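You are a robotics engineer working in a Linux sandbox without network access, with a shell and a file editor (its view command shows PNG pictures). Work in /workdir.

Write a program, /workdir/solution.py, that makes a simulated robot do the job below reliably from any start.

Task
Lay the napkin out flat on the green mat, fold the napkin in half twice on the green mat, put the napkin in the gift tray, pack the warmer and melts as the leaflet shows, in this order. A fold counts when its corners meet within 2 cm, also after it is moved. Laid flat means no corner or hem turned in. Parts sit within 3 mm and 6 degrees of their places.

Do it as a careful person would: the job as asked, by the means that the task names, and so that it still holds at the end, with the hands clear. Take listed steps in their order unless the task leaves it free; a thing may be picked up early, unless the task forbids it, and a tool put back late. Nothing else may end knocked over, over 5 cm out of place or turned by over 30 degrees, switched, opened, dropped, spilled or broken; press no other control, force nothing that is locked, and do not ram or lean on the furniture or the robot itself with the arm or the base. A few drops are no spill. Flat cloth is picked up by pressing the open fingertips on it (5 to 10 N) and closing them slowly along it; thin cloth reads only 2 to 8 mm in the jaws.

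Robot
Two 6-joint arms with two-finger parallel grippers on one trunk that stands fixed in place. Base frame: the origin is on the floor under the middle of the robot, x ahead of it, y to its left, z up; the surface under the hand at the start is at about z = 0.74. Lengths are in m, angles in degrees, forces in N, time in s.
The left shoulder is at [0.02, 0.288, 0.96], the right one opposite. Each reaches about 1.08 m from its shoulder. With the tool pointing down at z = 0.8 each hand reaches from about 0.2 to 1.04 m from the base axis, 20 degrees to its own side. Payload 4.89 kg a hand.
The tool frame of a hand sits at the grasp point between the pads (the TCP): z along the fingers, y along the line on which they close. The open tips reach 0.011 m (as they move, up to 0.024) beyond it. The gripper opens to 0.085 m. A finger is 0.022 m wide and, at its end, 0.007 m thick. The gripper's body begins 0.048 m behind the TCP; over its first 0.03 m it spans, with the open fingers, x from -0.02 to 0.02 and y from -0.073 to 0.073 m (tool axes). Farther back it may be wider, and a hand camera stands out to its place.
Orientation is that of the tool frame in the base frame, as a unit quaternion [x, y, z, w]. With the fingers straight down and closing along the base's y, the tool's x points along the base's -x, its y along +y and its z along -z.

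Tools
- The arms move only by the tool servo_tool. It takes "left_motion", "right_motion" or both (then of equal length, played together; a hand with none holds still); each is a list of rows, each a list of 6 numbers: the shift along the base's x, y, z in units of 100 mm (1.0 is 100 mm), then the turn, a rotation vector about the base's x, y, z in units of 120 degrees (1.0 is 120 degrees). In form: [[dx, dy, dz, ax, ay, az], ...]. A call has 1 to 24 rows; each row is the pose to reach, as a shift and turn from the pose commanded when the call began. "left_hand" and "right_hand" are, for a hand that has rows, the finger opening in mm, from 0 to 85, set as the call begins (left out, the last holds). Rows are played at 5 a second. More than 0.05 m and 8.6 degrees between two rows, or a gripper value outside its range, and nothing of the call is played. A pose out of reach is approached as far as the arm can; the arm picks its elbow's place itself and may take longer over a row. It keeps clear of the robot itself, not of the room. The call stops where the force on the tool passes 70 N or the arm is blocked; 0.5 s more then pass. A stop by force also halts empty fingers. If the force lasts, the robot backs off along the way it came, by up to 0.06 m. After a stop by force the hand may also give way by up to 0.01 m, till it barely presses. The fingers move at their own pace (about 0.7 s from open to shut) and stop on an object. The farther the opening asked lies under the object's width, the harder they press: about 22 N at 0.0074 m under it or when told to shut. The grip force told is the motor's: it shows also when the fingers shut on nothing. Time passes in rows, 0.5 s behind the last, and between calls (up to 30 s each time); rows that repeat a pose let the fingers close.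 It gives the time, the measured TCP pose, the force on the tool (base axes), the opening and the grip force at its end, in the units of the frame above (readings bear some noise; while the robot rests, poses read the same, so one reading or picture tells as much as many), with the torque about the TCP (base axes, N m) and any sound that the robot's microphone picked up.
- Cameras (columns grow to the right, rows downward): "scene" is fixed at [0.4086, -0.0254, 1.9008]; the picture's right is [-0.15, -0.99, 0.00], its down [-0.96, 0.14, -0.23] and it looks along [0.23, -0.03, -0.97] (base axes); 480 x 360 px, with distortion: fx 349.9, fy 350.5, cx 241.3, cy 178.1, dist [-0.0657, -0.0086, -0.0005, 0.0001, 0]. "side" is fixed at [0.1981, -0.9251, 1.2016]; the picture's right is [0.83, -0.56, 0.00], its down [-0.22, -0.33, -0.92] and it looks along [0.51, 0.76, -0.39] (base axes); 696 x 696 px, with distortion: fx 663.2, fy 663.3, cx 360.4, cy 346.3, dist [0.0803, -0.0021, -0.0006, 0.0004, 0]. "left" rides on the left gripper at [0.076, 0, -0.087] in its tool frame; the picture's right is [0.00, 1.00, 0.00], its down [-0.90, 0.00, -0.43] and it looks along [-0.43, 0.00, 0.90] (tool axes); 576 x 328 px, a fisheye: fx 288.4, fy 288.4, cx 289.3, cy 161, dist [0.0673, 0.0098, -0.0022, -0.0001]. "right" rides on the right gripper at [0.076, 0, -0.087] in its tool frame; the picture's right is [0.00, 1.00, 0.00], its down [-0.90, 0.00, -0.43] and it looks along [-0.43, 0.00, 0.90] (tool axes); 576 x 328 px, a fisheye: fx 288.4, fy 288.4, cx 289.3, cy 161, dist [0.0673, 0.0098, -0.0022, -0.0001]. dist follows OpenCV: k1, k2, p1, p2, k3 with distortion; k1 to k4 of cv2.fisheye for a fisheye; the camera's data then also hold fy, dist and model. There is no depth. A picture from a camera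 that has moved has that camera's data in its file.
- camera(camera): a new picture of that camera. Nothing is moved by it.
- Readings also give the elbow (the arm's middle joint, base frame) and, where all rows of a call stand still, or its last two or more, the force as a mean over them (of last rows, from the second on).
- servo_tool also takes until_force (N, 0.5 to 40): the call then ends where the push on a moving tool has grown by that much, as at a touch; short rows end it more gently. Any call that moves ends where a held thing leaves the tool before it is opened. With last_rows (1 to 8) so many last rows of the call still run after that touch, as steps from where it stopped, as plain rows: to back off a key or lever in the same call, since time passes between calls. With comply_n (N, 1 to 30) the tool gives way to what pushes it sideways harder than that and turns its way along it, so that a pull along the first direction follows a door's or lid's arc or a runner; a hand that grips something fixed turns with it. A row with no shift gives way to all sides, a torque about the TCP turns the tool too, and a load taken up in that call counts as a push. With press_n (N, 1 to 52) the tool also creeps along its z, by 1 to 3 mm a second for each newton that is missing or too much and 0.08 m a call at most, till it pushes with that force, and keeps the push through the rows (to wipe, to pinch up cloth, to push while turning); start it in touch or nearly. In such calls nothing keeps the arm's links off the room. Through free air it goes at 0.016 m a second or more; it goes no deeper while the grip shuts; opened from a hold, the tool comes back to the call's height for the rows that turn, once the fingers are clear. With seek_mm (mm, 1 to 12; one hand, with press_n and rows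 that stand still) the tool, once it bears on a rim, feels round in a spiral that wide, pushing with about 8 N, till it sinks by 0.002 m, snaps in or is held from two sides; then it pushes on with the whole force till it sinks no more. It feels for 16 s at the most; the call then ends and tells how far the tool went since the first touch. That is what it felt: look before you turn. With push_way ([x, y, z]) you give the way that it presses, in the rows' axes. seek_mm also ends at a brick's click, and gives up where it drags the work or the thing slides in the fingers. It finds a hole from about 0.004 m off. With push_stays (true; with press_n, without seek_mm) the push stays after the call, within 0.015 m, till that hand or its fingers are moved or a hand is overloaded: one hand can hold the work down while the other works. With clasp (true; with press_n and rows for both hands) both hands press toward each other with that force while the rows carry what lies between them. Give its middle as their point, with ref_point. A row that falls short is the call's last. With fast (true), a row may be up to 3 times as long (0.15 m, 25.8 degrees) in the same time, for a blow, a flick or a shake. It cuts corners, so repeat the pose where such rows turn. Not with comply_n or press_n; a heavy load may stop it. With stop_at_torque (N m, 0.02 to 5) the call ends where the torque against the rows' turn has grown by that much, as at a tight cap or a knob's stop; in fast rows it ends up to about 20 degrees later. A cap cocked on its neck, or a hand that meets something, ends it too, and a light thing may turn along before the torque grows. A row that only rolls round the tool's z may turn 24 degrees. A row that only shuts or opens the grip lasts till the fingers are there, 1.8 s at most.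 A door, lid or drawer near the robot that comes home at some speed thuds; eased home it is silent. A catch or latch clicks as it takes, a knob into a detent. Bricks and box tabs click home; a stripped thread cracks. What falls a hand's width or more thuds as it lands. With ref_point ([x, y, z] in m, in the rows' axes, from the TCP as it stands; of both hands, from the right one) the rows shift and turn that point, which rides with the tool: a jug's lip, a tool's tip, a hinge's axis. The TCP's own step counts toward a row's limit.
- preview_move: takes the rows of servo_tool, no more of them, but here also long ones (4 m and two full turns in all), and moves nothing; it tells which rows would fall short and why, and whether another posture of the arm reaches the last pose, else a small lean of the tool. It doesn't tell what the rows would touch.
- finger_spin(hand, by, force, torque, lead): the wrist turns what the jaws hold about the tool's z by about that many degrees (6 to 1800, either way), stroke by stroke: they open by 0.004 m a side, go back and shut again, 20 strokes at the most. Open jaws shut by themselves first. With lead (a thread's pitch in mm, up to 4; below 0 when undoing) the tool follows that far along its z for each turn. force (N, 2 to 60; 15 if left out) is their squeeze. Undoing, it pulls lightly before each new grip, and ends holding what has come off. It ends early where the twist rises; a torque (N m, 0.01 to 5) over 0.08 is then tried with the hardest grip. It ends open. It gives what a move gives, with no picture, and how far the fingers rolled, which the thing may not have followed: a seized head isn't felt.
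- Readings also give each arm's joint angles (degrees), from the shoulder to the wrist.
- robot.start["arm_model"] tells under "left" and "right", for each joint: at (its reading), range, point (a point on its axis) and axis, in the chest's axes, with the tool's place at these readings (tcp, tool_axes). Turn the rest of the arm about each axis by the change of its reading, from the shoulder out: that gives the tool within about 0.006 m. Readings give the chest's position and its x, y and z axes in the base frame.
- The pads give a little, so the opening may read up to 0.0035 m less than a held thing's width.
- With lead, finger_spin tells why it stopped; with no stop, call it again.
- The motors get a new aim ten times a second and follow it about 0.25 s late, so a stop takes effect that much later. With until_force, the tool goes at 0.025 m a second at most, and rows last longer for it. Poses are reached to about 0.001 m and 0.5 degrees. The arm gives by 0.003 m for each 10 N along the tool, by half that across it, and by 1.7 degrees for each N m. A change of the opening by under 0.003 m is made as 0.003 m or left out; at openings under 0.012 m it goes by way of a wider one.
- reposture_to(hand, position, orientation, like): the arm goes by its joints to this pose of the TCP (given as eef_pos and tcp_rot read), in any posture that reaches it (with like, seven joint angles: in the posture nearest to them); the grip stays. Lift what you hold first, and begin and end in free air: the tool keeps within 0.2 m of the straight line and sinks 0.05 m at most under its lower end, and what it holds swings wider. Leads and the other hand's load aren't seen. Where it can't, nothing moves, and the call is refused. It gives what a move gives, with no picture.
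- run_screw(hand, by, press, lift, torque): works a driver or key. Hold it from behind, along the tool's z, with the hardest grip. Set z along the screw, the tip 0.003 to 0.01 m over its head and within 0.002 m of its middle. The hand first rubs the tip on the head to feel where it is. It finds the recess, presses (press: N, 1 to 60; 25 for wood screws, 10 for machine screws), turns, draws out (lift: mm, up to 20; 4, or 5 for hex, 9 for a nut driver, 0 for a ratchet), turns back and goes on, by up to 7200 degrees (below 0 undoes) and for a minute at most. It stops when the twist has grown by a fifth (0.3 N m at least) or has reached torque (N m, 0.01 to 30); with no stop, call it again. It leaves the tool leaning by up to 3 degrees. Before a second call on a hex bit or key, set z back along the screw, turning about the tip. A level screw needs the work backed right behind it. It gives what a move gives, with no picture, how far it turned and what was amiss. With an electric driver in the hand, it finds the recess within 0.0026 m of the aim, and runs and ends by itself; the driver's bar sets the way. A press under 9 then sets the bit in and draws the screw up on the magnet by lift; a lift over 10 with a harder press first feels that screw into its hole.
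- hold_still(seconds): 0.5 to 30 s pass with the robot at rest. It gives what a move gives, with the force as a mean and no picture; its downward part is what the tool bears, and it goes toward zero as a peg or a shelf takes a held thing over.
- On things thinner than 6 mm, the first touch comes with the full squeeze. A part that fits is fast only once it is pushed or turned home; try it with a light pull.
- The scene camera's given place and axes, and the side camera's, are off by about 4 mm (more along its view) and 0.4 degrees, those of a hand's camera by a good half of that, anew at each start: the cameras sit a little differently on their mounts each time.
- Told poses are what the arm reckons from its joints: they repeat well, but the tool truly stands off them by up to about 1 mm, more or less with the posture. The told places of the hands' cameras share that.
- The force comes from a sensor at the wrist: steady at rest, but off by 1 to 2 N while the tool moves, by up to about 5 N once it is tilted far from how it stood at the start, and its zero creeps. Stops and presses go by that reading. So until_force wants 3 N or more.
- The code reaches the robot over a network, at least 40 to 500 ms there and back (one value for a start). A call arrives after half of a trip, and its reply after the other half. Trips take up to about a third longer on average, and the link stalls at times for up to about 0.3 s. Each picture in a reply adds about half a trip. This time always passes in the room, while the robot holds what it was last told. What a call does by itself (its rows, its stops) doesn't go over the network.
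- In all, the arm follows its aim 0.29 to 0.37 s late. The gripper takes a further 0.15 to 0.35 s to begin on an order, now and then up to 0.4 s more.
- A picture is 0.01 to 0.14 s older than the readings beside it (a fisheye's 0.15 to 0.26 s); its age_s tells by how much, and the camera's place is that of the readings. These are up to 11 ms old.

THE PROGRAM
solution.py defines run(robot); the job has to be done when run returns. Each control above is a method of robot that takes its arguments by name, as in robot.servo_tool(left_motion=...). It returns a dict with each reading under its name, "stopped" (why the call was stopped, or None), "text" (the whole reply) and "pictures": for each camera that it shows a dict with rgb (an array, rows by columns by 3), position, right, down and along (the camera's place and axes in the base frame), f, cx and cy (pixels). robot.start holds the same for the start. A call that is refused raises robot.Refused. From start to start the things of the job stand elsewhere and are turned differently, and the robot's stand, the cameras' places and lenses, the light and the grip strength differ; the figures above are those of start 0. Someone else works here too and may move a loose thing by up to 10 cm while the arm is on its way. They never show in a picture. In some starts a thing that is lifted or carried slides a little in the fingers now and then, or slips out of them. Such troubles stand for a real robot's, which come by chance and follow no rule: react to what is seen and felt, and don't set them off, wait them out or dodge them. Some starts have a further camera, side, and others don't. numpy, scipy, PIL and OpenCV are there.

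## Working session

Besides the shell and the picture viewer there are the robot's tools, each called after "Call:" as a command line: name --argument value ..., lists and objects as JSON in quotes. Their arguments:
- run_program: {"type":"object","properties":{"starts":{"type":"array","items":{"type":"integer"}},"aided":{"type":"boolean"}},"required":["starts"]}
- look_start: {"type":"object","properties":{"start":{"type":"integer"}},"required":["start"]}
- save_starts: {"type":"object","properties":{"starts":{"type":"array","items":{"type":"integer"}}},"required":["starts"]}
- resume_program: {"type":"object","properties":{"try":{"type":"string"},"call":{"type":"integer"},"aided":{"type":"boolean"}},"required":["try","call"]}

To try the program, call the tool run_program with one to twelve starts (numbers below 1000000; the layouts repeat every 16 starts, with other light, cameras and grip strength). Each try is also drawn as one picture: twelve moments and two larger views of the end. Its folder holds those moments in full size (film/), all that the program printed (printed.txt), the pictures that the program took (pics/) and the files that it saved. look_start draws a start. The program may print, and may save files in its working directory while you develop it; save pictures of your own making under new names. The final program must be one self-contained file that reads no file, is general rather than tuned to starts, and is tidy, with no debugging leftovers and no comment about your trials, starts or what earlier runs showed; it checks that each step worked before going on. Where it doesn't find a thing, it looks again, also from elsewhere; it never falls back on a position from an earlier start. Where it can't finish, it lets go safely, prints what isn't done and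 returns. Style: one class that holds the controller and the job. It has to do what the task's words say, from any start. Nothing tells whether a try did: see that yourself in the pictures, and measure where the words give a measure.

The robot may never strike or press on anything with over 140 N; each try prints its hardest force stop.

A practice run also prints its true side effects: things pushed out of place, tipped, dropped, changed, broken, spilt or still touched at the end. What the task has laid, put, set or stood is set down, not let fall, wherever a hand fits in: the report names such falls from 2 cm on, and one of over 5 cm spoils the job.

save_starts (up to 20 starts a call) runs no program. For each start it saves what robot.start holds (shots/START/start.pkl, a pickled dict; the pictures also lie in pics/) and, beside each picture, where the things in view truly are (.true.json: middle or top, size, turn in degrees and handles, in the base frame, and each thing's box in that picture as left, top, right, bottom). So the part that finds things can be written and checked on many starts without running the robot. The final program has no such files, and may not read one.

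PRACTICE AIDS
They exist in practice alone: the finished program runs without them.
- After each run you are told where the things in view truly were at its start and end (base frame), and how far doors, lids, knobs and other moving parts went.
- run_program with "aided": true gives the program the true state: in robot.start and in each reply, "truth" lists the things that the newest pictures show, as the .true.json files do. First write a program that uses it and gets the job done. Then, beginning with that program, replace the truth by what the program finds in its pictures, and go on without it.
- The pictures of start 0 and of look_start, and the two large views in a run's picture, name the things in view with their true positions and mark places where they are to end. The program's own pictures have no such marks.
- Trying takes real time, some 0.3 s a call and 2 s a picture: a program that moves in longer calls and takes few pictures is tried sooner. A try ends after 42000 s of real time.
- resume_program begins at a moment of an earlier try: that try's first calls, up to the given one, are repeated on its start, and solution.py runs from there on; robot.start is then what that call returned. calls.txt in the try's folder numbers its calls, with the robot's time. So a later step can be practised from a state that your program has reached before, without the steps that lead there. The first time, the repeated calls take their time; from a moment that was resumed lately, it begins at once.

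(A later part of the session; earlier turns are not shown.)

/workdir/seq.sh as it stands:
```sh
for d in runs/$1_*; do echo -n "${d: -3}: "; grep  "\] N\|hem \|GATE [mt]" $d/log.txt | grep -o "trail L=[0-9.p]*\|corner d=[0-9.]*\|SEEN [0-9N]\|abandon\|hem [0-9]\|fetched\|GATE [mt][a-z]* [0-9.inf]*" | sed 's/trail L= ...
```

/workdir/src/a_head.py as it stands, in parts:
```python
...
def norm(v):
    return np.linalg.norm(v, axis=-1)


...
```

Call:
run_program --starts '[100,101,102,103,104,106,107,108,109,110,111,112]' --aided true

```text
start 100: the program ran to its end; ended at 802 s after 445 calls; force stops 0; side effects: none; picture: runs/060_start100/film.png
truly, at the start (base frame, m): napkin middle [0.788, 0.305, 0.762], its own corners [[0.717, 0.354, 0.748], [0.738, 0.261, 0.741], [0.724, 0.298, 0.748], [0.841, 0.342, 0.781]], 18% lying open; green mat top [0.748, 0.298, 0.74], turned -90.0 degrees; gift tray top [0.635, -0.057, 0.758], turned -90.0 degrees; beeswax tealight middle [0.588, -0.227, 0.764], turned -90.0 degrees; melt warmer middle [0.811, -0.226, 0.781], turned -159.0 degrees; warmer dish middle [0.769, -0.347, 0.762], turned -90.0 degrees; pink wax melt middle [0.679, -0.362, 0.762], turned -90.0 degrees; green wax melt middle [0.737, -0.232, 0.762], turned 13.0 degrees; orange wax melt middle [0.651, -0.298, 0.762], turned 160.0 degrees; purple wax melt middle [0.702, -0.305, 0.762], turned -172.0 degrees; red wax melt middle [0.532, -0.409, 0.762], turned 41.0 degrees; gift board middle [0.686, -0.172, 0.746], turned -90.0 degrees; gift tray middle [0.682, -0.057, 0.765], turned -90.0 degrees
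truly, at the end (base frame, m): napkin middle [0.62, -0.068, 0.764], its own corners [[0.53, 0.001, 0.764], [0.551, -0.018, 0.762], [0.533, -0.016, 0.759], [0.533, -0.016, 0.761]], 24% lying open; green mat top [0.748, 0.298, 0.74], turned -90.0 degrees; gift tray top [0.634, -0.057, 0.758], turned -90.0 degrees; beeswax tealight middle [0.588, -0.227, 0.764], turned -90.0 degrees; melt warmer middle [0.811, -0.226, 0.781], turned -159.0 degrees; warmer dish middle [0.768, -0.347, 0.762], turned -90.0 degrees; pink wax melt middle [0.678, -0.362, 0.762], turned -90.0 degrees; green wax melt middle [0.737, -0.232, 0.762], turned 12.0 degrees; orange wax melt middle [0.651, -0.298, 0.762], turned 159.0 degrees; purple wax melt middle [0.702, -0.305, 0.762], turned -173.0 degrees; red wax melt middle [0.532, -0.409, 0.762], turned 41.0 degrees; gift tray middle [0.682, -0.057, 0.765], turned -90.0 degrees; gift board middle [0.686, -0.172, 0.746], turned -90.0 degrees
cap

start 101: the program ran to its end; ended at 810 s after 493 calls; force stops 0; side effects: gift napkin is still touched; picture: runs/060_start101/film.png
truly, at the start (base frame, m): napkin middle [0.742, 0.257, 0.763], its own corners [[0.656, 0.305, 0.742], [0.71, 0.211, 0.741], [0.683, 0.242, 0.76], [0.885, 0.238, 0.741]], 21% lying open; green mat top [0.798, 0.248, 0.74], turned -90.0 degrees; gift tray top [0.685, -0.107, 0.758], turned -90.0 degrees; beeswax tealight middle [0.638, -0.277, 0.764], turned -90.0 degrees; melt warmer middle [0.804, -0.285, 0.781], turned 76.0 degrees; warmer dish middle [0.87, -0.397, 0.762], turned -110.0 degrees; pink wax melt middle [0.728, -0.265, 0.762], turned -11.0 degrees; green wax melt middle [0.657, -0.376, 0.762], turned -68.0 degrees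; orange wax melt middle [0.888, -0.315, 0.762], turned -149.0 degrees; purple wax melt middle [0.716, -0.315, 0.762], turned -23.0 degrees; red wax melt middle [0.624, -0.474, 0.756], turned 122.0 degrees; gift board middle [0.736, -0.222, 0.746], turned -90.0 degrees; gift tray middle [0.732, -0.107, 0.765], turned -90.0 degrees
truly, at the end (base frame, m): napkin middle [0.809, 0.257, 0.744], its own corners [[0.981, 0.108, 0.751], [0.945, 0.406, 0.762], [0.639, 0.417, 0.744], [0.654, 0.134, 0.741]], 88% lying open; green mat top [0.798, 0.248, 0.74], turned -90.0 degrees; gift tray top [0.685, -0.107, 0.758], turned -90.0 degrees; beeswax tealight middle [0.639, -0.277, 0.764], turned -90.0 degrees; melt warmer middle [0.804, -0.285, 0.781], turned 76.0 degrees; warmer dish middle [0.87, -0.397, 0.762], turned -110.0 degrees; pink wax melt middle [0.728, -0.265, 0.762], turned -11.0 degrees; green wax melt middle [0.657, -0.376, 0.762], turned -68.0 degrees; orange wax melt middle [0.888, -0.315, 0.762], turned -149.0 degrees; purple wax melt middle [0.716, -0.315, 0.762], turned -23.0 degrees; red wax melt middle [0.624, -0.474, 0.756], turned 122.0 degrees; gift board middle [0.736, -0.222, 0.746], turned -90.0 degrees; gift tray middle [0.732, -0.107, 0.765], turned -90.0 degrees
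cap

start 102: the program ran to its end; ended at 809 s after 444 calls; force stops 0; side effects: gift napkin is still touched; picture: runs/060_start102/film.png
truly, at the start (base frame, m): napkin middle [0.755, 0.252, 0.764], its own corners [[0.656, 0.276, 0.741], [0.73, 0.193, 0.741], [0.729, 0.228, 0.793], [0.885, 0.302, 0.742]], 22% lying open; green mat top [0.748, 0.298, 0.74], turned -90.0 degrees; gift tray top [0.635, -0.057, 0.758], turned -90.0 degrees; beeswax tealight middle [0.588, -0.227, 0.764], turned -90.0 degrees; melt warmer middle [0.787, -0.236, 0.781], turned 34.0 degrees; warmer dish middle [0.8, -0.36, 0.762], turned -44.0 degrees; pink wax melt middle [0.679, -0.362, 0.762], turned -90.0 degrees; green wax melt middle [0.679, -0.222, 0.762], turned -90.0 degrees; orange wax melt middle [0.605, -0.279, 0.762], turned 71.0 degrees; purple wax melt middle [0.679, -0.292, 0.762], turned -90.0 degrees; red wax melt middle [0.654, -0.439, 0.755], turned 4.0 degrees; gift board middle [0.686, -0.172, 0.746], turned -90.0 degrees; gift tray middle [0.682, -0.057, 0.765], turned -90.0 degrees
truly, at the end (base frame, m): napkin middle [0.674, 0.284, 1.062], its own corners [[0.649, 0.244, 1.195], [0.645, 0.252, 1.041], [0.724, 0.246, 0.858], [0.653, 0.258, 0.976]], 8% lying open; green mat top [0.748, 0.298, 0.74], turned -90.0 degrees; gift tray top [0.635, -0.057, 0.758], turned -90.0 degrees; beeswax tealight middle [0.589, -0.227, 0.764], turned -90.0 degrees; melt warmer middle [0.787, -0.236, 0.781], turned 34.0 degrees; warmer dish middle [0.8, -0.36, 0.762], turned -44.0 degrees; pink wax melt middle [0.679, -0.362, 0.762], turned -90.0 degrees; green wax melt middle [0.679, -0.222, 0.762], turned -90.0 degrees; orange wax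 melt middle [0.605, -0.279, 0.762], turned 71.0 degrees; purple wax melt middle [0.679, -0.292, 0.762], turned -90.0 degrees; red wax melt middle [0.654, -0.439, 0.755], turned 4.0 degrees; gift board middle [0.686, -0.172, 0.746], turned -90.0 degrees; gift tray middle [0.682, -0.057, 0.765], turned -90.0 degrees
cap

start 103: the program ran to its end; ended at 828 s after 443 calls; force stops 0; side effects: gift napkin is still touched; picture: runs/060_start103/film.png
truly, at the start (base frame, m): napkin middle [0.651, 0.195, 0.762], its own corners [[0.554, 0.209, 0.753], [0.63, 0.126, 0.741], [0.599, 0.166, 0.77], [0.681, 0.287, 0.742]], 19% lying open; green mat top [0.698, 0.148, 0.74], turned -90.0 degrees; gift tray top [0.585, -0.207, 0.758], turned -90.0 degrees; beeswax tealight middle [0.539, -0.363, 0.764], turned -86.0 degrees; melt warmer middle [0.755, -0.407, 0.781], turned -123.0 degrees; warmer dish middle [0.719, -0.497, 0.762], turned -90.0 degrees; pink wax melt middle [0.655, -0.426, 0.762], turned -83.0 degrees; green wax melt middle [0.598, -0.374, 0.762], turned 23.0 degrees; orange wax melt middle [0.559, -0.512, 0.762], turned -90.0 degrees; purple wax melt middle [0.592, -0.44, 0.762], turned -55.0 degrees; red wax melt middle [0.482, -0.431, 0.762], turned 47.0 degrees; gift board middle [0.636, -0.322, 0.746], turned -90.0 degrees; gift tray middle [0.632, -0.207, 0.765], turned -90.0 degrees; gift leaflet middle [0.928, -0.345, 0.873], turned -91.0 degrees; blue t-shirt middle [0.827, -0.697, 0.775], its own corners (two of the hem, then the upper outer ends) [[0.746, -0.692, 0.742], [0.822, -0.674, 0.741], [0.843, -0.795, 0.741], [0.766, -0.624, 0.743]], the middle of its top edge [0.919, -0.75, 0.742], 17% lying open
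truly, at the end (base frame, m): napkin middle [0.729, 0.183, 0.748], its own corners [[0.954, 0.278, 0.757], [0.67, 0.16, 0.762], [0.626, 0.021, 0.743], [0.704, 0.12, 0.75]], 35% lying open; green mat top [0.698, 0.148, 0.74], turned -90.0 degrees; gift tray top [0.585, -0.207, 0.758], turned -90.0 degrees; beeswax tealight middle [0.539, -0.363, 0.764], turned -86.0 degrees; melt warmer middle [0.755, -0.407, 0.781], turned -123.0 degrees; warmer dish middle [0.719, -0.497, 0.762], turned -90.0 degrees; pink wax melt middle [0.655, -0.426, 0.762], turned -83.0 degrees; green wax melt middle [0.598, -0.374, 0.762], turned 23.0 degrees; orange wax melt middle [0.559, -0.512, 0.762], turned -90.0 degrees; purple wax melt middle [0.592, -0.44, 0.762], turned -55.0 degrees; red wax melt middle [0.482, -0.431, 0.762], turned 47.0 degrees; gift tray middle [0.632, -0.207, 0.765], turned -90.0 degrees; gift board middle [0.636, -0.322, 0.746], turned -90.0 degrees
cap

start 104: the program ran to its end; ended at 838 s after 479 calls; force stops 0; side effects: gift napkin is still touched; picture: runs/060_start104/film.png
truly, at the start (base frame, m): napkin middle [0.666, 0.095, 0.764], its own corners [[0.575, 0.089, 0.742], [0.624, -0.002, 0.741], [0.619, 0.026, 0.744], [0.714, 0.221, 0.754]], 21% lying open; green mat top [0.648, 0.148, 0.74], turned -90.0 degrees; gift tray top [0.535, -0.207, 0.758], turned -90.0 degrees; beeswax tealight middle [0.489, -0.377, 0.764], turned -90.0 degrees; melt warmer middle [0.691, -0.377, 0.781], turned -73.0 degrees; warmer dish middle [0.72, -0.478, 0.762], turned 21.0 degrees; pink wax melt middle [0.574, -0.464, 0.762], turned 95.0 degrees; green wax melt middle [0.602, -0.396, 0.762], turned -163.0 degrees; orange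 wax melt middle [0.509, -0.512, 0.762], turned -90.0 degrees; purple wax melt middle [0.521, -0.449, 0.762], turned 180.0 degrees; red wax melt middle [0.423, -0.405, 0.762], turned 90.0 degrees; gift tray middle [0.582, -0.207, 0.765], turned -90.0 degrees; gift board middle [0.586, -0.322, 0.746], turned -90.0 degrees; gift leaflet middle [0.929, -0.261, 0.873], turned -107.0 degrees
truly, at the end (base frame, m): napkin middle [0.536, 0.049, 0.75], its own corners [[0.459, 0.123, 0.744], [0.457, 0.124, 0.745], [0.465, 0.125, 0.748], [0.459, 0.109, 0.748]], 19% lying open; green mat top [0.648, 0.148, 0.74], turned -90.0 degrees; gift tray top [0.535, -0.207, 0.758], turned -90.0 degrees; beeswax tealight middle [0.489, -0.377, 0.764], turned -90.0 degrees; melt warmer middle [0.691, -0.377, 0.781], turned -73.0 degrees; warmer dish middle [0.72, -0.478, 0.762], turned 21.0 degrees; pink wax melt middle [0.574, -0.464, 0.762], turned 95.0 degrees; green wax melt middle [0.602, -0.396, 0.762], turned -163.0 degrees; orange wax melt middle [0.509, -0.512, 0.762], turned -90.0 degrees; purple wax melt middle [0.521, -0.449, 0.762], turned 180.0 degrees; red wax melt middle [0.423, -0.405, 0.762], turned 90.0 degrees; gift tray middle [0.582, -0.207, 0.765], turned -90.0 degrees; gift board middle [0.586, -0.322, 0.746], turned -90.0 degrees; gift leaflet middle [0.929, -0.261, 0.873], turned -107.0 degrees
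cap

start 106: the program ran to its end; ended at 802 s after 407 calls; force stops 0; side effects: gift napkin is still touched; picture: runs/060_start106/film.png
truly, at the start (base frame, m): napkin middle [0.718, 0.178, 0.764], its own corners [[0.618, 0.176, 0.749], [0.705, 0.099, 0.741], [0.67, 0.14, 0.78], [0.78, 0.305, 0.749]], 20% lying open; green mat top [0.748, 0.148, 0.74], turned -90.0 degrees; gift tray top [0.635, -0.207, 0.758], turned -90.0 degrees; beeswax tealight middle [0.623, -0.403, 0.764], turned -13.0 degrees; melt warmer middle [0.813, -0.376, 0.781], turned -101.0 degrees; warmer dish middle [0.769, -0.497, 0.762], turned -90.0 degrees; pink wax melt middle [0.693, -0.463, 0.762], turned 23.0 degrees; green wax melt middle [0.709, -0.41, 0.762], turned 2.0 degrees; orange wax melt middle [0.609, -0.512, 0.762], turned -90.0 degrees; purple wax melt middle [0.838, -0.478, 0.762], turned 45.0 degrees; red wax melt middle [0.539, -0.519, 0.762], turned 88.0 degrees; gift board middle [0.686, -0.322, 0.746], turned -90.0 degrees; gift tray middle [0.682, -0.207, 0.765], turned -90.0 degrees
truly, at the end (base frame, m): napkin middle [0.734, 0.141, 0.742], its own corners [[0.9, 0.312, 0.75], [0.899, -0.014, 0.741], [0.576, -0.03, 0.747], [0.568, 0.294, 0.743]], 94% lying open; green mat top [0.748, 0.148, 0.74], turned -90.0 degrees; gift tray top [0.634, -0.207, 0.758], turned -90.0 degrees; beeswax tealight middle [0.623, -0.403, 0.764], turned -13.0 degrees; melt warmer middle [0.813, -0.376, 0.781], turned -101.0 degrees; warmer dish middle [0.769, -0.497, 0.762], turned -90.0 degrees; pink wax melt middle [0.693, -0.463, 0.762], turned 23.0 degrees; green wax melt middle [0.709, -0.41, 0.762], turned 2.0 degrees; orange wax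 melt middle [0.609, -0.512, 0.762], turned -90.0 degrees; purple wax melt middle [0.838, -0.478, 0.762], turned 45.0 degrees; red wax melt middle [0.539, -0.519, 0.762], turned 88.0 degrees; gift tray middle [0.682, -0.207, 0.765], turned -90.0 degrees
cap

start 107: the program ran to its end; ended at 797 s after 419 calls; force stops 0; side effects: gift napkin is still touched; picture: runs/060_start107/film.png
truly, at the start (base frame, m): napkin middle [0.716, 0.135, 0.76], its own corners [[0.609, 0.141, 0.744], [0.667, 0.072, 0.741], [0.692, 0.065, 0.757], [0.815, 0.228, 0.757]], 25% lying open; green mat top [0.748, 0.148, 0.74], turned -90.0 degrees; gift tray top [0.635, -0.207, 0.758], turned -90.0 degrees; beeswax tealight middle [0.635, -0.355, 0.764], turned -84.0 degrees; melt warmer middle [0.769, -0.397, 0.781], turned -90.0 degrees; warmer dish middle [0.75, -0.494, 0.762], turned 36.0 degrees; pink wax melt middle [0.679, -0.512, 0.762], turned -90.0 degrees; green wax melt middle [0.834, -0.436, 0.762], turned -124.0 degrees; orange wax melt middle [0.598, -0.448, 0.762], turned -60.0 degrees; purple wax melt middle [0.676, -0.42, 0.762], turned 25.0 degrees; red wax melt middle [0.53, -0.396, 0.762], turned -110.0 degrees; gift board middle [0.686, -0.322, 0.746], turned -90.0 degrees; gift tray middle [0.682, -0.207, 0.765], turned -90.0 degrees
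truly, at the end (base frame, m): napkin middle [0.819, 0.125, 0.743], its own corners [[0.901, 0.206, 0.741], [0.89, 0.204, 0.759], [0.887, 0.198, 0.759], [0.871, 0.172, 0.741]], 26% lying open; green mat top [0.748, 0.148, 0.74], turned -90.0 degrees; gift tray top [0.635, -0.207, 0.758], turned -90.0 degrees; beeswax tealight middle [0.635, -0.355, 0.764], turned -84.0 degrees; melt warmer middle [0.769, -0.397, 0.781], turned -90.0 degrees; warmer dish middle [0.75, -0.494, 0.762], turned 36.0 degrees; pink wax melt middle [0.679, -0.512, 0.762], turned -90.0 degrees; green wax melt middle [0.834, -0.436, 0.762], turned -124.0 degrees; orange wax melt middle [0.598, -0.448, 0.762], turned -60.0 degrees; purple wax melt middle [0.676, -0.42, 0.762], turned 25.0 degrees; red wax melt middle [0.53, -0.396, 0.762], turned -110.0 degrees; gift tray middle [0.682, -0.207, 0.765], turned -90.0 degrees; gift leaflet middle [1.086, -0.244, 0.873], turned -99.0 degrees; gift board middle [0.686, -0.322, 0.746], turned -90.0 degrees
cap

start 108: the program ran to its end; ended at 737 s after 397 calls; force stops 1, the hardest at 74 N; side effects: gift napkin is still touched; picture: runs/060_start108/film.png
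truly, at the start (base frame, m): napkin middle [0.615, 0.292, 0.763], its own corners [[0.543, 0.35, 0.743], [0.581, 0.238, 0.741], [0.591, 0.274, 0.801], [0.759, 0.303, 0.741]], 23% lying open; green mat top [0.598, 0.248, 0.74], turned -90.0 degrees; gift tray top [0.485, -0.107, 0.758], turned -90.0 degrees; beeswax tealight middle [0.69, -0.369, 0.764], turned 170.0 degrees; melt warmer middle [0.619, -0.297, 0.781], turned -90.0 degrees; warmer dish middle [0.619, -0.397, 0.762], turned -90.0 degrees; pink wax melt middle [0.468, -0.327, 0.762], turned 128.0 degrees; green wax melt middle [0.448, -0.381, 0.762], turned -81.0 degrees; orange wax melt middle [0.531, -0.4, 0.762], turned -59.0 degrees; purple wax melt middle [0.523, -0.324, 0.762], turned 85.0 degrees; red wax melt middle [0.398, -0.4, 0.762], turned -180.0 degrees; gift board middle [0.536, -0.222, 0.746], turned -90.0 degrees; gift tray middle [0.532, -0.107, 0.765], turned -90.0 degrees; gift leaflet middle [0.88, -0.136, 0.873], turned -99.0 degrees
truly, at the end (base frame, m): napkin middle [0.559, 0.262, 0.743], its own corners [[0.731, 0.113, 0.742], [0.715, 0.41, 0.741], [0.387, 0.411, 0.748], [0.397, 0.118, 0.75]], 88% lying open; green mat top [0.598, 0.248, 0.74], turned -90.0 degrees; gift tray top [0.485, -0.107, 0.758], turned -90.0 degrees; beeswax tealight middle [0.69, -0.369, 0.764], turned 170.0 degrees; melt warmer middle [0.619, -0.297, 0.781], turned -90.0 degrees; warmer dish middle [0.619, -0.397, 0.762], turned -90.0 degrees; pink wax melt middle [0.468, -0.327, 0.762], turned 128.0 degrees; green wax melt middle [0.448, -0.381, 0.762], turned -81.0 degrees; orange wax melt middle [0.531, -0.4, 0.762], turned -59.0 degrees; purple wax melt middle [0.523, -0.324, 0.762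], turned 85.0 degrees; red wax melt middle [0.398, -0.4, 0.762], turned -180.0 degrees; gift tray middle [0.532, -0.107, 0.765], turned -90.0 degrees; gift leaflet middle [0.88, -0.136, 0.873], turned -99.0 degrees
cap

start 109: the program ran to its end; ended at 810 s after 530 calls; force stops 0; side effects: gift napkin is still touched; picture: runs/060_start109/film.png
truly, at the start (base frame, m): napkin middle [0.688, 0.273, 0.763], its own corners [[0.604, 0.328, 0.741], [0.645, 0.228, 0.741], [0.636, 0.258, 0.799], [0.771, 0.376, 0.746]], 20% lying open; green mat top [0.648, 0.248, 0.74], turned -90.0 degrees; gift tray top [0.535, -0.107, 0.758], turned -90.0 degrees; beeswax tealight middle [0.489, -0.277, 0.764], turned -90.0 degrees; melt warmer middle [0.703, -0.271, 0.781], turned -6.0 degrees; warmer dish middle [0.703, -0.367, 0.762], turned -3.0 degrees; pink wax melt middle [0.567, -0.411, 0.762], turned -168.0 degrees; green wax melt middle [0.577, -0.257, 0.762], turned 31.0 degrees; orange wax melt middle [0.529, -0.353, 0.762], turned 114.0 degrees; purple wax melt middle [0.589, -0.332, 0.762], turned -40.0 degrees; red wax melt middle [0.43, -0.429, 0.762], turned -139.0 degrees; gift board middle [0.586, -0.222, 0.746], turned -90.0 degrees; gift leaflet middle [0.916, -0.214, 0.873], turned -89.0 degrees; gift tray middle [0.582, -0.107, 0.765], turned -90.0 degrees; blue t-shirt middle [0.777, -0.597, 0.775], its own corners (two of the hem, then the upper outer ends) [[0.697, -0.592, 0.742], [0.772, -0.574, 0.741], [0.794, -0.695, 0.741], [0.716, -0.524, 0.743]], the middle of its top edge [0.869, -0.649, 0.742], 17% lying open
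truly, at the end (base frame, m): napkin middle [0.562, 0.148, 0.752], its own corners [[0.479, 0.224, 0.746], [0.491, 0.073, 0.741], [0.47, 0.179, 0.741], [0.715, 0.223, 0.749]], 30% lying open; green mat top [0.648, 0.248, 0.74], turned -90.0 degrees; gift tray top [0.535, -0.106, 0.758], turned -90.0 degrees; beeswax tealight middle [0.489, -0.277, 0.764], turned -90.0 degrees; melt warmer middle [0.703, -0.271, 0.781], turned -6.0 degrees; warmer dish middle [0.703, -0.367, 0.762], turned -3.0 degrees; pink wax melt middle [0.567, -0.411, 0.762], turned -168.0 degrees; green wax melt middle [0.577, -0.257, 0.762], turned 31.0 degrees; orange wax melt middle [0.529, -0.353, 0.762], turned 114.0 degrees; purple wax melt middle [0.589, -0.332, 0.762], turned -40.0 degrees; red wax melt middle [0.43, -0.429, 0.762], turned -139.0 degrees; gift board middle [0.586, -0.222, 0.746], turned -90.0 degrees; gift tray middle [0.582, -0.106, 0.765], turned -90.0 degrees
cap

start 110: the program ran to its end; ended at 852 s after 531 calls; force stops 0; side effects: gift napkin is still touched; picture: runs/060_start110/film.png
truly, at the start (base frame, m): napkin middle [0.635, 0.229, 0.765], its own corners [[0.542, 0.234, 0.741], [0.607, 0.173, 0.741], [0.592, 0.174, 0.741], [0.672, 0.349, 0.753]], 17% lying open; green mat top [0.698, 0.248, 0.74], turned -90.0 degrees; gift tray top [0.585, -0.107, 0.758], turned -90.0 degrees; beeswax tealight middle [0.538, -0.277, 0.764], turned -90.0 degrees; melt warmer middle [0.708, -0.28, 0.781], turned 44.0 degrees; warmer dish middle [0.719, -0.397, 0.762], turned -90.0 degrees; pink wax melt middle [0.629, -0.412, 0.762], turned -90.0 degrees; green wax melt middle [0.61, -0.288, 0.762], turned 123.0 degrees; orange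 wax melt middle [0.559, -0.412, 0.762], turned -90.0 degrees; purple wax melt middle [0.629, -0.342, 0.762], turned -90.0 degrees; red wax melt middle [0.492, -0.46, 0.762], turned 130.0 degrees; gift tray middle [0.632, -0.107, 0.765], turned -90.0 degrees; gift board middle [0.636, -0.222, 0.746], turned -90.0 degrees
truly, at the end (base frame, m): napkin middle [0.664, 0.148, 0.752], its own corners [[0.563, 0.202, 0.741], [0.721, 0.193, 0.789], [0.706, 0.215, 0.766], [0.594, 0.206, 0.744]], 23% lying open; green mat top [0.698, 0.248, 0.74], turned -90.0 degrees; gift tray top [0.585, -0.107, 0.758], turned -90.0 degrees; beeswax tealight middle [0.539, -0.277, 0.764], turned -90.0 degrees; melt warmer middle [0.708, -0.28, 0.781], turned 44.0 degrees; warmer dish middle [0.719, -0.397, 0.762], turned -90.0 degrees; pink wax melt middle [0.629, -0.412, 0.762], turned -90.0 degrees; green wax melt middle [0.61, -0.288, 0.762], turned 123.0 degrees; orange wax melt middle [0.559, -0.412, 0.762], turned -90.0 degrees; purple wax melt middle [0.629, -0.342, 0.762], turned -90.0 degrees; red wax melt middle [0.492, -0.46, 0.762], turned 130.0 degrees; gift tray middle [0.632, -0.107, 0.765], turned -90.0 degrees; gift board middle [0.636, -0.222, 0.746], turned -90.0 degrees; gift leaflet middle [0.982, -0.174, 0.873], turned -89.0 degrees
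cap

start 111: the program ran to its end; ended at 811 s after 410 calls; force stops 0; side effects: gift napkin is still touched; picture: runs/060_start111/film.png
truly, at the start (base frame, m): napkin middle [0.735, 0.15, 0.761], its own corners [[0.647, 0.212, 0.747], [0.703, 0.104, 0.741], [0.697, 0.116, 0.783], [0.866, 0.132, 0.741]], 22% lying open; green mat top [0.798, 0.148, 0.74], turned -90.0 degrees; gift tray top [0.685, -0.207, 0.758], turned -90.0 degrees; beeswax tealight middle [0.638, -0.377, 0.764], turned -90.0 degrees; melt warmer middle [0.834, -0.372, 0.781], turned 168.0 degrees; warmer dish middle [0.864, -0.462, 0.762], turned -171.0 degrees; pink wax melt middle [0.709, -0.499, 0.762], turned -124.0 degrees; green wax melt middle [0.689, -0.368, 0.762], turned 110.0 degrees; orange wax melt middle [0.669, -0.428, 0.762], turned -171.0 degrees; purple wax melt middle [0.8, -0.509, 0.762], turned -5.0 degrees; red wax melt middle [0.613, -0.497, 0.762], turned -94.0 degrees; gift tray middle [0.732, -0.207, 0.765], turned -90.0 degrees; gift board middle [0.736, -0.322, 0.746], turned -90.0 degrees
truly, at the end (base frame, m): napkin middle [0.858, 0.192, 0.745], its own corners [[1.001, 0.261, 0.767], [0.797, 0.225, 0.741], [0.629, 0.164, 0.742], [0.776, 0.199, 0.741]], 32% lying open; green mat top [0.798, 0.148, 0.74], turned -90.0 degrees; gift tray top [0.685, -0.207, 0.758], turned -90.0 degrees; beeswax tealight middle [0.639, -0.377, 0.764], turned -90.0 degrees; melt warmer middle [0.834, -0.372, 0.781], turned 168.0 degrees; warmer dish middle [0.864, -0.462, 0.762], turned -171.0 degrees; pink wax melt middle [0.709, -0.499, 0.762], turned -124.0 degrees; green wax melt middle [0.689, -0.368, 0.762], turned 110.0 degrees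; orange wax melt middle [0.669, -0.428, 0.762], turned -171.0 degrees; purple wax melt middle [0.8, -0.509, 0.762], turned -5.0 degrees; red wax melt middle [0.613, -0.497, 0.762], turned -94.0 degrees; gift tray middle [0.732, -0.207, 0.765], turned -90.0 degrees
cap

start 112: the program ran to its end; ended at 779 s after 413 calls; force stops 0; side effects: gift napkin is still touched; picture: runs/060_start112/film.png
truly, at the start (base frame, m): napkin middle [0.656, 0.025, 0.761], its own corners [[0.571, 0.098, 0.744], [0.616, -0.027, 0.741], [0.626, 0.017, 0.798], [0.782, -0.001, 0.741]], 22% lying open; green mat top [0.698, 0.098, 0.74], turned -90.0 degrees; gift tray top [0.585, -0.257, 0.758], turned -90.0 degrees; beeswax tealight middle [0.576, -0.491, 0.764], turned 82.0 degrees; melt warmer middle [0.647, -0.421, 0.781], turned 71.0 degrees; warmer dish middle [0.765, -0.538, 0.762], turned 105.0 degrees; pink wax melt middle [0.69, -0.522, 0.762], turned -168.0 degrees; green wax melt middle [0.548, -0.424, 0.762], turned -122.0 degrees; orange wax melt middle [0.72, -0.461, 0.762], turned 161.0 degrees; purple wax melt middle [0.635, -0.543, 0.762], turned 88.0 degrees; red wax melt middle [0.494, -0.531, 0.762], turned -80.0 degrees; gift board middle [0.636, -0.372, 0.746], turned -90.0 degrees; gift tray middle [0.632, -0.257, 0.765], turned -90.0 degrees; gift leaflet middle [0.969, -0.305, 0.873], turned -92.0 degrees
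truly, at the end (base frame, m): napkin middle [0.58, -0.251, 0.783], its own corners [[0.504, -0.18, 0.759], [0.52, -0.201, 0.894], [0.508, -0.177, 0.775], [0.504, -0.175, 0.76]], 21% lying open; green mat top [0.698, 0.098, 0.74], turned -90.0 degrees; gift tray top [0.585, -0.257, 0.758], turned -90.0 degrees; beeswax tealight middle [0.576, -0.491, 0.764], turned 82.0 degrees; melt warmer middle [0.647, -0.421, 0.781], turned 71.0 degrees; warmer dish middle [0.765, -0.538, 0.762], turned 105.0 degrees; pink wax melt middle [0.69, -0.522, 0.762], turned -168.0 degrees; green wax melt middle [0.548, -0.424, 0.762], turned -122.0 degrees; orange wax melt middle [0.72, -0.461, 0.762], turned 161.0 degrees; purple wax melt middle [0.635, -0.543, 0.762], turned 88.0 degrees; red wax melt middle [0.494, -0.531, 0.762], turned -80.0 degrees; gift tray middle [0.632, -0.257, 0.765], turned -90.0 degrees; gift board middle [0.636, -0.372, 0.746], turned -90.0 degrees; gift leaflet middle [0.969, -0.305, 0.873], turned -92.0 degrees
cap
```

```bash
cd /workdir && bash seq.sh 060; python3 - <<'P'
import re,glob,ast,numpy as np
from itertools import combinations as cb
for d in sorted(glob.glob('runs/060_*')):
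    for l in open(d+'/log.txt'):
        m=re.match(r'\[\d+s c([\d.]+)\] N(\d+) ((?:hem|flat|even).*?) +TRUE open (\S+) top (\S+) (\[\[.*\]\])',l)
        if 'STOP' in l and 'force' in l.split('STOP')[1][:60]: print(d[-3:],l[:250].strip())
        if not m: continue
        C=np.array(ast.literal_eval(m.group(6)))
        print(d[-3:],'N'+m.group(2),m.group(3)[:30].ljust(30),'%2.0f/%2.0f'%(max(np.linalg.norm(a-b) for a,b in cb(C,2)),max(np.linalg.norm((a-b)[:2]) for a,b in cb(C,2))),''.join('(%d,%d,%d)'%(x[0],x[1],x[2]-18) for x in C))
P
```

```text
100: SN .368 .386 .410 D.278 SN h1 SN h1 SN h1 SN h2 SN .415 D.291 SN h1 SN h1 SN h1 S0 S1 M0.29 S2 T1.09 [2751s c801.3
101: SN .383 .415 D.300 SN h1 S0 S1 M0.96 S2 T0.78 Tinf F F SN .409 D.293 SN .411 D.251 SN h1 S0 h1 X SN h3 SN h1 SN [2765s c809.5
102: SN .310 .428 D.302 SN h1 S0 S1 SN .234p .357p .369p .387p .423 D.296 S0 S1 M0.43 S2 T0.56 Tinf F SN [2758s c809.2
103: SN .404 D.267 SN h1 S0 S1 M1.87 SN .409p .415 D.293 S0 S1 M0.4 S2 T0.45 Tinf F F SN .380 .391 .412 [2752s c828.2
104: SN .410 D.289 SN h1 S0 S1 M0.25 S2 T0.39 Tinf F SN .373 .406 D.303 SN h3 S0 X SN h1 S0 X SN h1 S0 S1 M1.13 S2 [2780s c837.0
106: SN .403 D.301 SN h1 S0 S1 M0.61 S2 T0.44 Tinf F F SN .286 .362 .332p .407p .443 D.295 SN h1 S0 [2752s c802.0
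107: SN .374 X SN .405 D.291 S0 S1 M1.83 SN .414p .411 D.296 SN h1 SN h1 SN h3 SN h3 SN .441 D.290 SN h2 SN h1 S0 S1 [2755s c796.6
108: SN .406 D.302 SN h1 S0 S1 Minf SN .307p .316p .431p .441 D.300 S0 S1 SN .282p .297p .404p .443 D.286 S0 [2761s c737.4
109: SN .411 D.275 SN h1 S0 S1 M1.07 S2 T0.92 Tinf F SN .418 D.278 SN h1 S0 S1 M1.08 S2 T0.69 Tinf F F F SN [2758s c810.3
110: SN .385 .415 D.287 SN h1 S0 S1 M0.43 S2 Tinf Tinf F SN .409 D.267 SN h2 S0 h1 S0 S1 M1.06 S2 T0.75 Tinf F [2772s c852.1
111: SN .351 .437 D.289 SN h1 S0 S1 M0.79 S2 T0.81 Tinf F SN .416 D.280 SN h1 SN h3 X SN .367 .383 .409 [2760s c810.3
112: SN .311 .406 D.288 S0 S1 Minf SN .388p .417 D.291 SN h1 S0 S1 M0.89 S2 T1.09 Tinf F F [2757s c778.5
100 N54 even 29 h20 shift [-16.   0.]  36/36 (-218,-298,5)(-189,-320,6)(-217,-314,1)(-216,-315,6)
100 N57 even 25 h7 shift [-6.  4.]     29/29 (-220,-298,7)(-198,-317,4)(-217,-314,1)(-217,-315,3)
100 N60 even 23 h9 shift [-5.  2.]     28/28 (-220,-298,6)(-198,-316,4)(-217,-314,1)(-217,-314,3)
100 N63 even 21 h6 shift [-4.  2.]     28/28 (-220,-297,6)(-199,-316,4)(-217,-314,1)(-217,-314,3)
101 N35 even 35 h13 shift [ 0. 16.]    42/41 (-177,-279,11)(-183,-294,14)(-165,-257,8)(-183,-277,2)
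101 N38 even 24 h12 shift [ 0. 16.]    30/29 (-177,-276,11)(-180,-282,14)(-165,-257,8)(-183,-275,2)
101 N41 even 17 h14 shift [0. 8.]      25/25 (-174,-265,9)(-178,-272,14)(-165,-256,2)(-183,-274,1)
101 N44 even 15 h14 shift [0. 5.]      25/25 (-174,-263,6)(-177,-269,14)(-165,-256,3)(-182,-274,1)
101 N46 hem before                     25/25 (-174,-263,6)(-177,-269,14)(-165,-256,3)(-182,-274,1)
101 N47 flat pressed                   25/25 (-174,-262,1)(-177,-264,1)(-165,-256,0)(-182,-274,0)
101 N48 flat 0.0092                    51/51 (-175,-301,14)(-176,-306,2)(-165,-256,3)(-182,-281,1)
101 N49 flat 0.05                      24/24 (-173,-259,1)(-177,-266,2)(-165,-256,0)(-182,-273,1)
101 N52 hem after                      25/25 (-174,-262,11)(-177,-268,10)(-165,-256,1)(-182,-274,1)
101 N54 hem later                      25/25 (-174,-262,11)(-177,-268,10)(-165,-256,1)(-182,-274,1)
101 [1245s c424.3]    servo_tool {'until_force': 4, 'right_motion': 16} STOP stopped in row 14 (right hand): the force on the tool changed by as much as was asked; the commanded pose now lies on the row's line, as far along as the tool got |r [0.6614, -0
101 [1341s c449.4]    servo_tool {'until_force': 4, 'right_motion': 16} STOP stopped in row 14 (right hand): the force on the tool changed by as much as was asked; the commanded pose now lies on the row's line, as far along as the tool got |r [0.652, -0.
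102 N61 even 18 h13 shift [-0. 10.]    18/15 (-200,-298,5)(-199,-298,4)(-199,-299,16)(-191,-286,15)
102 N64 even 11 h10 shift [0. 0.]      23/21 (-200,-297,4)(-199,-298,3)(-198,-287,13)(-189,-279,11)
102 N66 hem before                     23/21 (-200,-297,4)(-199,-298,3)(-198,-287,13)(-189,-279,11)
102 N67 flat pressed                   24/24 (-200,-297,1)(-199,-297,0)(-197,-283,1)(-189,-276,0)
102 N68 flat 0.0084                    28/27 (-199,-326,1)(-197,-299,9)(-195,-326,2)(-189,-311,2)
102 N69 flat 0.0496                    43/43 (-200,-317,2)(-199,-298,1)(-197,-288,1)(-189,-275,1)
102 N72 hem after                      39/39 (-200,-315,2)(-199,-298,2)(-198,-290,5)(-190,-277,3)
102 N74 hem later                      39/39 (-200,-315,2)(-199,-298,2)(-198,-290,5)(-190,-277,3)
102 [2627s c772.9]    servo_tool {'until_force': 4, 'right_motion': 16} STOP stopped in row 14 (right hand): the force on the tool changed by as much as was asked; the commanded pose now lies on the row's line, as far along as the tool got |r [0.5923, -0
103 N54 even 16 h8 shift [ 0. 12.]     13/13 (-193,-273,8)(-190,-274,10)(-192,-286,9)(-191,-274,4)
103 N57 even 9 h4 shift [-3.  4.]       6/ 6 (-193,-272,7)(-190,-272,8)(-188,-276,8)(-191,-274,5)
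103 N59 hem before                      6/ 6 (-193,-272,7)(-190,-272,8)(-188,-276,8)(-191,-274,5)
103 N60 flat pressed                    7/ 7 (-194,-271,1)(-190,-271,1)(-188,-275,2)(-191,-273,0)
103 N61 flat 0.0051                    48/48 (-193,-283,13)(-192,-296,8)(-188,-321,2)(-191,-273,3)
103 N62 flat 0.0504                    14/14 (-189,-261,1)(-190,-271,1)(-188,-275,2)(-191,-272,0)
103 N65 hem after                      12/11 (-189,-263,9)(-190,-273,5)(-190,-274,6)(-191,-273,2)
103 N67 hem later                      12/11 (-189,-263,9)(-190,-273,5)(-190,-274,6)(-191,-273,2)
103 [2136s c656.5]    servo_tool {'until_force': 4, 'right_motion': 16} STOP stopped in row 13 (right hand): the force on the tool changed by as much as was asked; the commanded pose now lies on the row's line, as far along as the tool got |r [0.5389, -0
103 [2208s c681.2]    servo_tool {'until_force': 4, 'right_motion': 15} STOP stopped in row 13 (right hand): the force on the tool changed by as much as was asked; the commanded pose now lies on the row's line, as far along as the tool got |r [0.5431, -0
104 N33 even 8 h6 shift [-3. -0.]      14/14 (-204,-295,4)(-209,-297,4)(-203,-294,7)(-203,-308,8)
104 N35 hem before                     14/14 (-204,-295,4)(-209,-297,4)(-203,-294,7)(-203,-308,8)
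104 N36 flat pressed                   14/14 (-203,-295,0)(-209,-297,1)(-202,-293,1)(-203,-307,3)
104 N37 flat 0.0224                    49/49 (-204,-296,4)(-205,-336,0)(-201,-335,1)(-201,-345,6)
104 N38 flat 0.05                      39/39 (-203,-296,4)(-204,-335,1)(-203,-310,1)(-207,-331,8)
104 N41 hem after                      38/38 (-204,-296,4)(-205,-334,1)(-205,-312,2)(-207,-329,7)
104 N43 hem later                      38/38 (-204,-296,4)(-205,-334,1)(-205,-312,2)(-207,-329,7)
104 [1244s c404.6]    servo_tool {'until_force': 4, 'right_motion': 16} STOP stopped in row 13 (right hand): the force on the tool changed by as much as was asked; the commanded pose now lies on the row's line, as far along as the tool got |r [0.494, -0.
106 N33 even 9 h0 shift [-7.  0.]      13/13 (-191,-285,1)(-192,-285,2)(-188,-276,1)(-181,-278,5)
106 N35 hem before                     13/13 (-191,-285,1)(-192,-285,2)(-188,-276,1)(-181,-278,5)
106 N36 flat pressed                   14/14 (-191,-285,0)(-192,-286,1)(-188,-276,0)(-181,-278,1)
106 N37 flat 0.0064                    44/44 (-191,-285,0)(-191,-312,1)(-186,-313,2)(-178,-327,2)
106 N38 flat 0.0504                    21/21 (-191,-285,1)(-191,-306,2)(-193,-290,1)(-182,-300,3)
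106 N41 hem after                      21/21 (-191,-285,1)(-191,-306,2)(-193,-289,3)(-182,-300,3)
106 N43 hem later                      21/21 (-191,-285,1)(-191,-306,2)(-193,-289,3)(-182,-300,3)
106 [1313s c435.3]    servo_tool {'until_force': 4, 'right_motion': 15} STOP stopped in row 13 (right hand): the force on the tool changed by as much as was asked; the commanded pose now lies on the row's line, as far along as the tool got |r [0.5985, -0
106 [1395s c461.3]    servo_tool {'until_force': 4, 'right_motion': 15} STOP stopped in row 13 (right hand): the force on the tool changed by as much as was asked; the commanded pose now lies on the row's line, as far along as the tool got |r [0.6007, -0
108 [1851s c505.8]    servo_tool {'press_n': 5, 'left_motion': 1, 'left_hand': 0.0, 'right_motion': 1, 'right_hand': 0.0} STOP stopped in row 1 (left hand): the force on the tool passed its limit at 74 N (the readings are from after the stop); the comman
109 N33 even 25 h18 shift [-0. 16.]    21/17 (-181,-280,4)(-183,-281,5)(-176,-280,9)(-182,-296,17)
109 N36 even 18 h17 shift [-3.  3.]    16/ 6 (-181,-280,3)(-183,-280,4)(-178,-278,8)(-179,-284,18)
109 N38 hem before                     16/ 6 (-181,-280,3)(-183,-280,4)(-178,-278,8)(-179,-284,18)
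109 N39 flat pressed                    6/ 6 (-181,-279,0)(-183,-280,1)(-178,-276,1)(-180,-276,2)
109 N40 flat 0.0041                    42/42 (-181,-280,4)(-185,-308,1)(-179,-312,12)(-180,-322,2)
109 N41 flat 0.0497                    26/26 (-181,-279,0)(-185,-302,2)(-179,-277,1)(-180,-280,2)
109 N44 hem after                      19/18 (-181,-280,4)(-185,-298,2)(-182,-281,5)(-183,-286,5)
109 N46 hem later                      19/18 (-181,-280,4)(-185,-298,2)(-182,-281,5)(-183,-286,5)
109 [1178s c370.9]    servo_tool {'until_force': 4, 'right_motion': 16} STOP stopped in row 14 (right hand): the force on the tool changed by as much as was asked; the commanded pose now lies on the row's line, as far along as the tool got |r [0.5169, -0
109 N80 even 26 h7 shift [ 0. 16.]     29/25 (-188,-283,4)(-192,-284,5)(-187,-289,17)(-190,-308,18)
109 N83 even 16 h9 shift [-2.  9.]     20/13 (-188,-283,4)(-192,-284,5)(-185,-282,15)(-186,-295,20)
109 N86 even 14 h9 shift [-3.  5.]     19/11 (-188,-283,4)(-192,-283,5)(-185,-280,13)(-185,-291,21)
109 N88 hem before                     19/11 (-188,-283,4)(-192,-283,5)(-185,-280,13)(-185,-291,21)
109 N89 flat pressed                   11/10 (-187,-283,0)(-192,-283,1)(-185,-277,1)(-185,-276,6)
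109 N90 flat 0.0092                    36/36 (-188,-283,4)(-192,-288,4)(-190,-309,12)(-183,-319,6)
109 N91 flat 0.05                      13/ 5 (-187,-282,0)(-189,-282,1)(-188,-281,2)(-184,-280,13)
109 N94 hem after                      18/ 9 (-187,-282,4)(-190,-282,5)(-187,-283,11)(-183,-287,21)
109 N96 hem later                      18/ 9 (-187,-282,4)(-190,-282,5)(-187,-283,11)(-183,-287,21)
109 [2467s c725.7]    servo_tool {'until_force': 4, 'right_motion': 15} STOP stopped in row 13 (right hand): the force on the tool changed by as much as was asked; the commanded pose now lies on the row's line, as far along as the tool got |r [0.5054, -0
109 [2520s c746.2]    servo_tool {'until_force': 4, 'right_motion': 15} STOP stopped in row 13 (right hand): the force on the tool changed by as much as was asked; the commanded pose now lies on the row's line, as far along as the tool got |r [0.5011, -0
109 [2613s c772.0]    servo_tool {'until_force': 4, 'right_motion': 15} STOP stopped in row 13 (right hand): the force on the tool changed by as much as was asked; the commanded pose now lies on the row's line, as far along as the tool got |r [0.5013, -0
110 N36 hem before                     43/43 (-196,-294,9)(-196,-300,13)(-184,-259,6)(-198,-292,2)
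110 N37 flat pressed                   34/34 (-196,-291,2)(-195,-292,5)(-184,-260,6)(-198,-290,1)
110 N38 flat 0.0071                    79/79 (-195,-323,3)(-193,-337,5)(-184,-259,6)(-199,-302,1)
110 N39 flat 0.0499                    49/48 (-195,-307,1)(-193,-298,3)(-184,-260,6)(-198,-294,1)
110 N42 hem after                      46/46 (-196,-304,2)(-198,-300,8)(-184,-260,6)(-198,-294,1)
110 N44 hem later                      46/46 (-196,-304,2)(-198,-300,8)(-184,-260,6)(-198,-294,1)
110 [1262s c417.9]    servo_tool {'until_force': 4, 'right_motion': 15} STOP stopped in row 13 (right hand): the force on the tool changed by as much as was asked; the commanded pose now lies on the row's line, as far along as the tool got |r [0.5507, -0
110 N81 even 26 h10 shift [-1. 16.]    27/22 (-181,-282,1)(-185,-304,16)(-193,-298,15)(-186,-287,6)
110 N84 even 15 h11 shift [-1.  9.]    19/13 (-181,-282,1)(-183,-291,18)(-192,-288,11)(-184,-284,5)
110 N87 even 15 h11 shift [-2.  4.]    20/11 (-181,-282,1)(-182,-287,20)(-192,-282,10)(-184,-283,4)
110 N89 hem before                     20/11 (-181,-282,1)(-182,-287,20)(-192,-282,10)(-184,-283,4)
110 N90 flat pressed                   11/11 (-180,-282,0)(-184,-278,6)(-191,-279,1)(-184,-282,1)
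110 N91 flat 0.012                     41/41 (-180,-282,2)(-184,-322,10)(-191,-321,10)(-184,-313,8)
110 N92 flat 0.0499                    16/16 (-180,-282,0)(-185,-284,8)(-191,-284,8)(-186,-297,1)
110 N95 hem after                      16/15 (-180,-282,1)(-184,-287,15)(-191,-287,12)(-186,-296,2)
110 N97 hem later                      16/15 (-180,-282,1)(-184,-287,15)(-191,-287,12)(-186,-296,2)
110 [2667s c834.0]    servo_tool {'until_force': 4, 'right_motion': 15} STOP stopped in row 13 (right hand): the force on the tool changed by as much as was asked; the commanded pose now lies on the row's line, as far along as the tool got |r [0.5525, -0
111 N35 even 25 h18 shift [-16.   0.]  30/27 (-192,-294,7)(-181,-279,13)(-176,-281,19)(-199,-295,5)
111 N38 even 16 h15 shift [-2.  0.]    21/17 (-193,-294,4)(-190,-280,11)(-190,-283,17)(-199,-295,2)
111 N40 hem before                     21/17 (-193,-294,4)(-190,-280,11)(-190,-283,17)(-199,-295,2)
111 N41 flat pressed                   20/20 (-193,-294,1)(-190,-277,0)(-191,-279,1)(-199,-295,0)
111 N42 flat 0.0115                    28/28 (-192,-321,1)(-188,-306,4)(-190,-321,2)(-199,-295,3)
111 N43 flat 0.0504                    39/39 (-192,-317,2)(-188,-278,0)(-189,-287,2)(-199,-295,1)
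111 N46 hem after                      37/37 (-193,-318,3)(-189,-281,3)(-190,-287,6)(-199,-295,1)
111 N48 hem later                      37/37 (-193,-318,3)(-189,-281,3)(-190,-287,6)(-199,-295,1)
111 [1524s c482.2]    servo_tool {'until_force': 4, 'right_motion': 15} STOP stopped in row 13 (right hand): the force on the tool changed by as much as was asked; the commanded pose now lies on the row's line, as far along as the tool got |r [0.6453, -0
112 N56 even 21 h12 shift [-3. 16.]    29/23 (-194,-278,1)(-187,-300,18)(-181,-285,16)(-194,-279,3)
112 N59 even 21 h20 shift [-2.  4.]    23/13 (-194,-278,1)(-188,-289,20)(-184,-279,12)(-194,-278,3)
112 N61 hem before                     23/13 (-194,-278,1)(-188,-289,20)(-184,-279,12)(-194,-278,3)
112 N62 flat pressed                    9/ 9 (-194,-278,0)(-188,-277,2)(-185,-276,2)(-194,-278,1)
112 N63 flat 0.0052                    48/47 (-194,-278,3)(-186,-324,12)(-191,-309,9)(-196,-305,2)
112 N64 flat 0.05                      15/15 (-194,-278,0)(-185,-278,5)(-184,-267,3)(-193,-273,1)
112 N67 hem after                      17/13 (-194,-278,1)(-185,-283,14)(-184,-270,12)(-193,-273,4)
112 N69 hem later                      17/13 (-194,-278,1)(-185,-283,14)(-184,-270,12)(-193,-273,4)
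112 [2571s c736.8]    servo_tool {'until_force': 4, 'right_motion': 15} STOP stopped in row 13 (right hand): the force on the tool changed by as much as was asked; the commanded pose now lies on the row's line, as far along as the tool got |r [0.5512, -0
112 [2677s c765.8]    servo_tool {'until_force': 4, 'right_motion': 16} STOP stopped in row 14 (right hand): the force on the tool changed by as much as was asked; the commanded pose now lies on the row's line, as far along as the tool got |r [0.5493, -0
```

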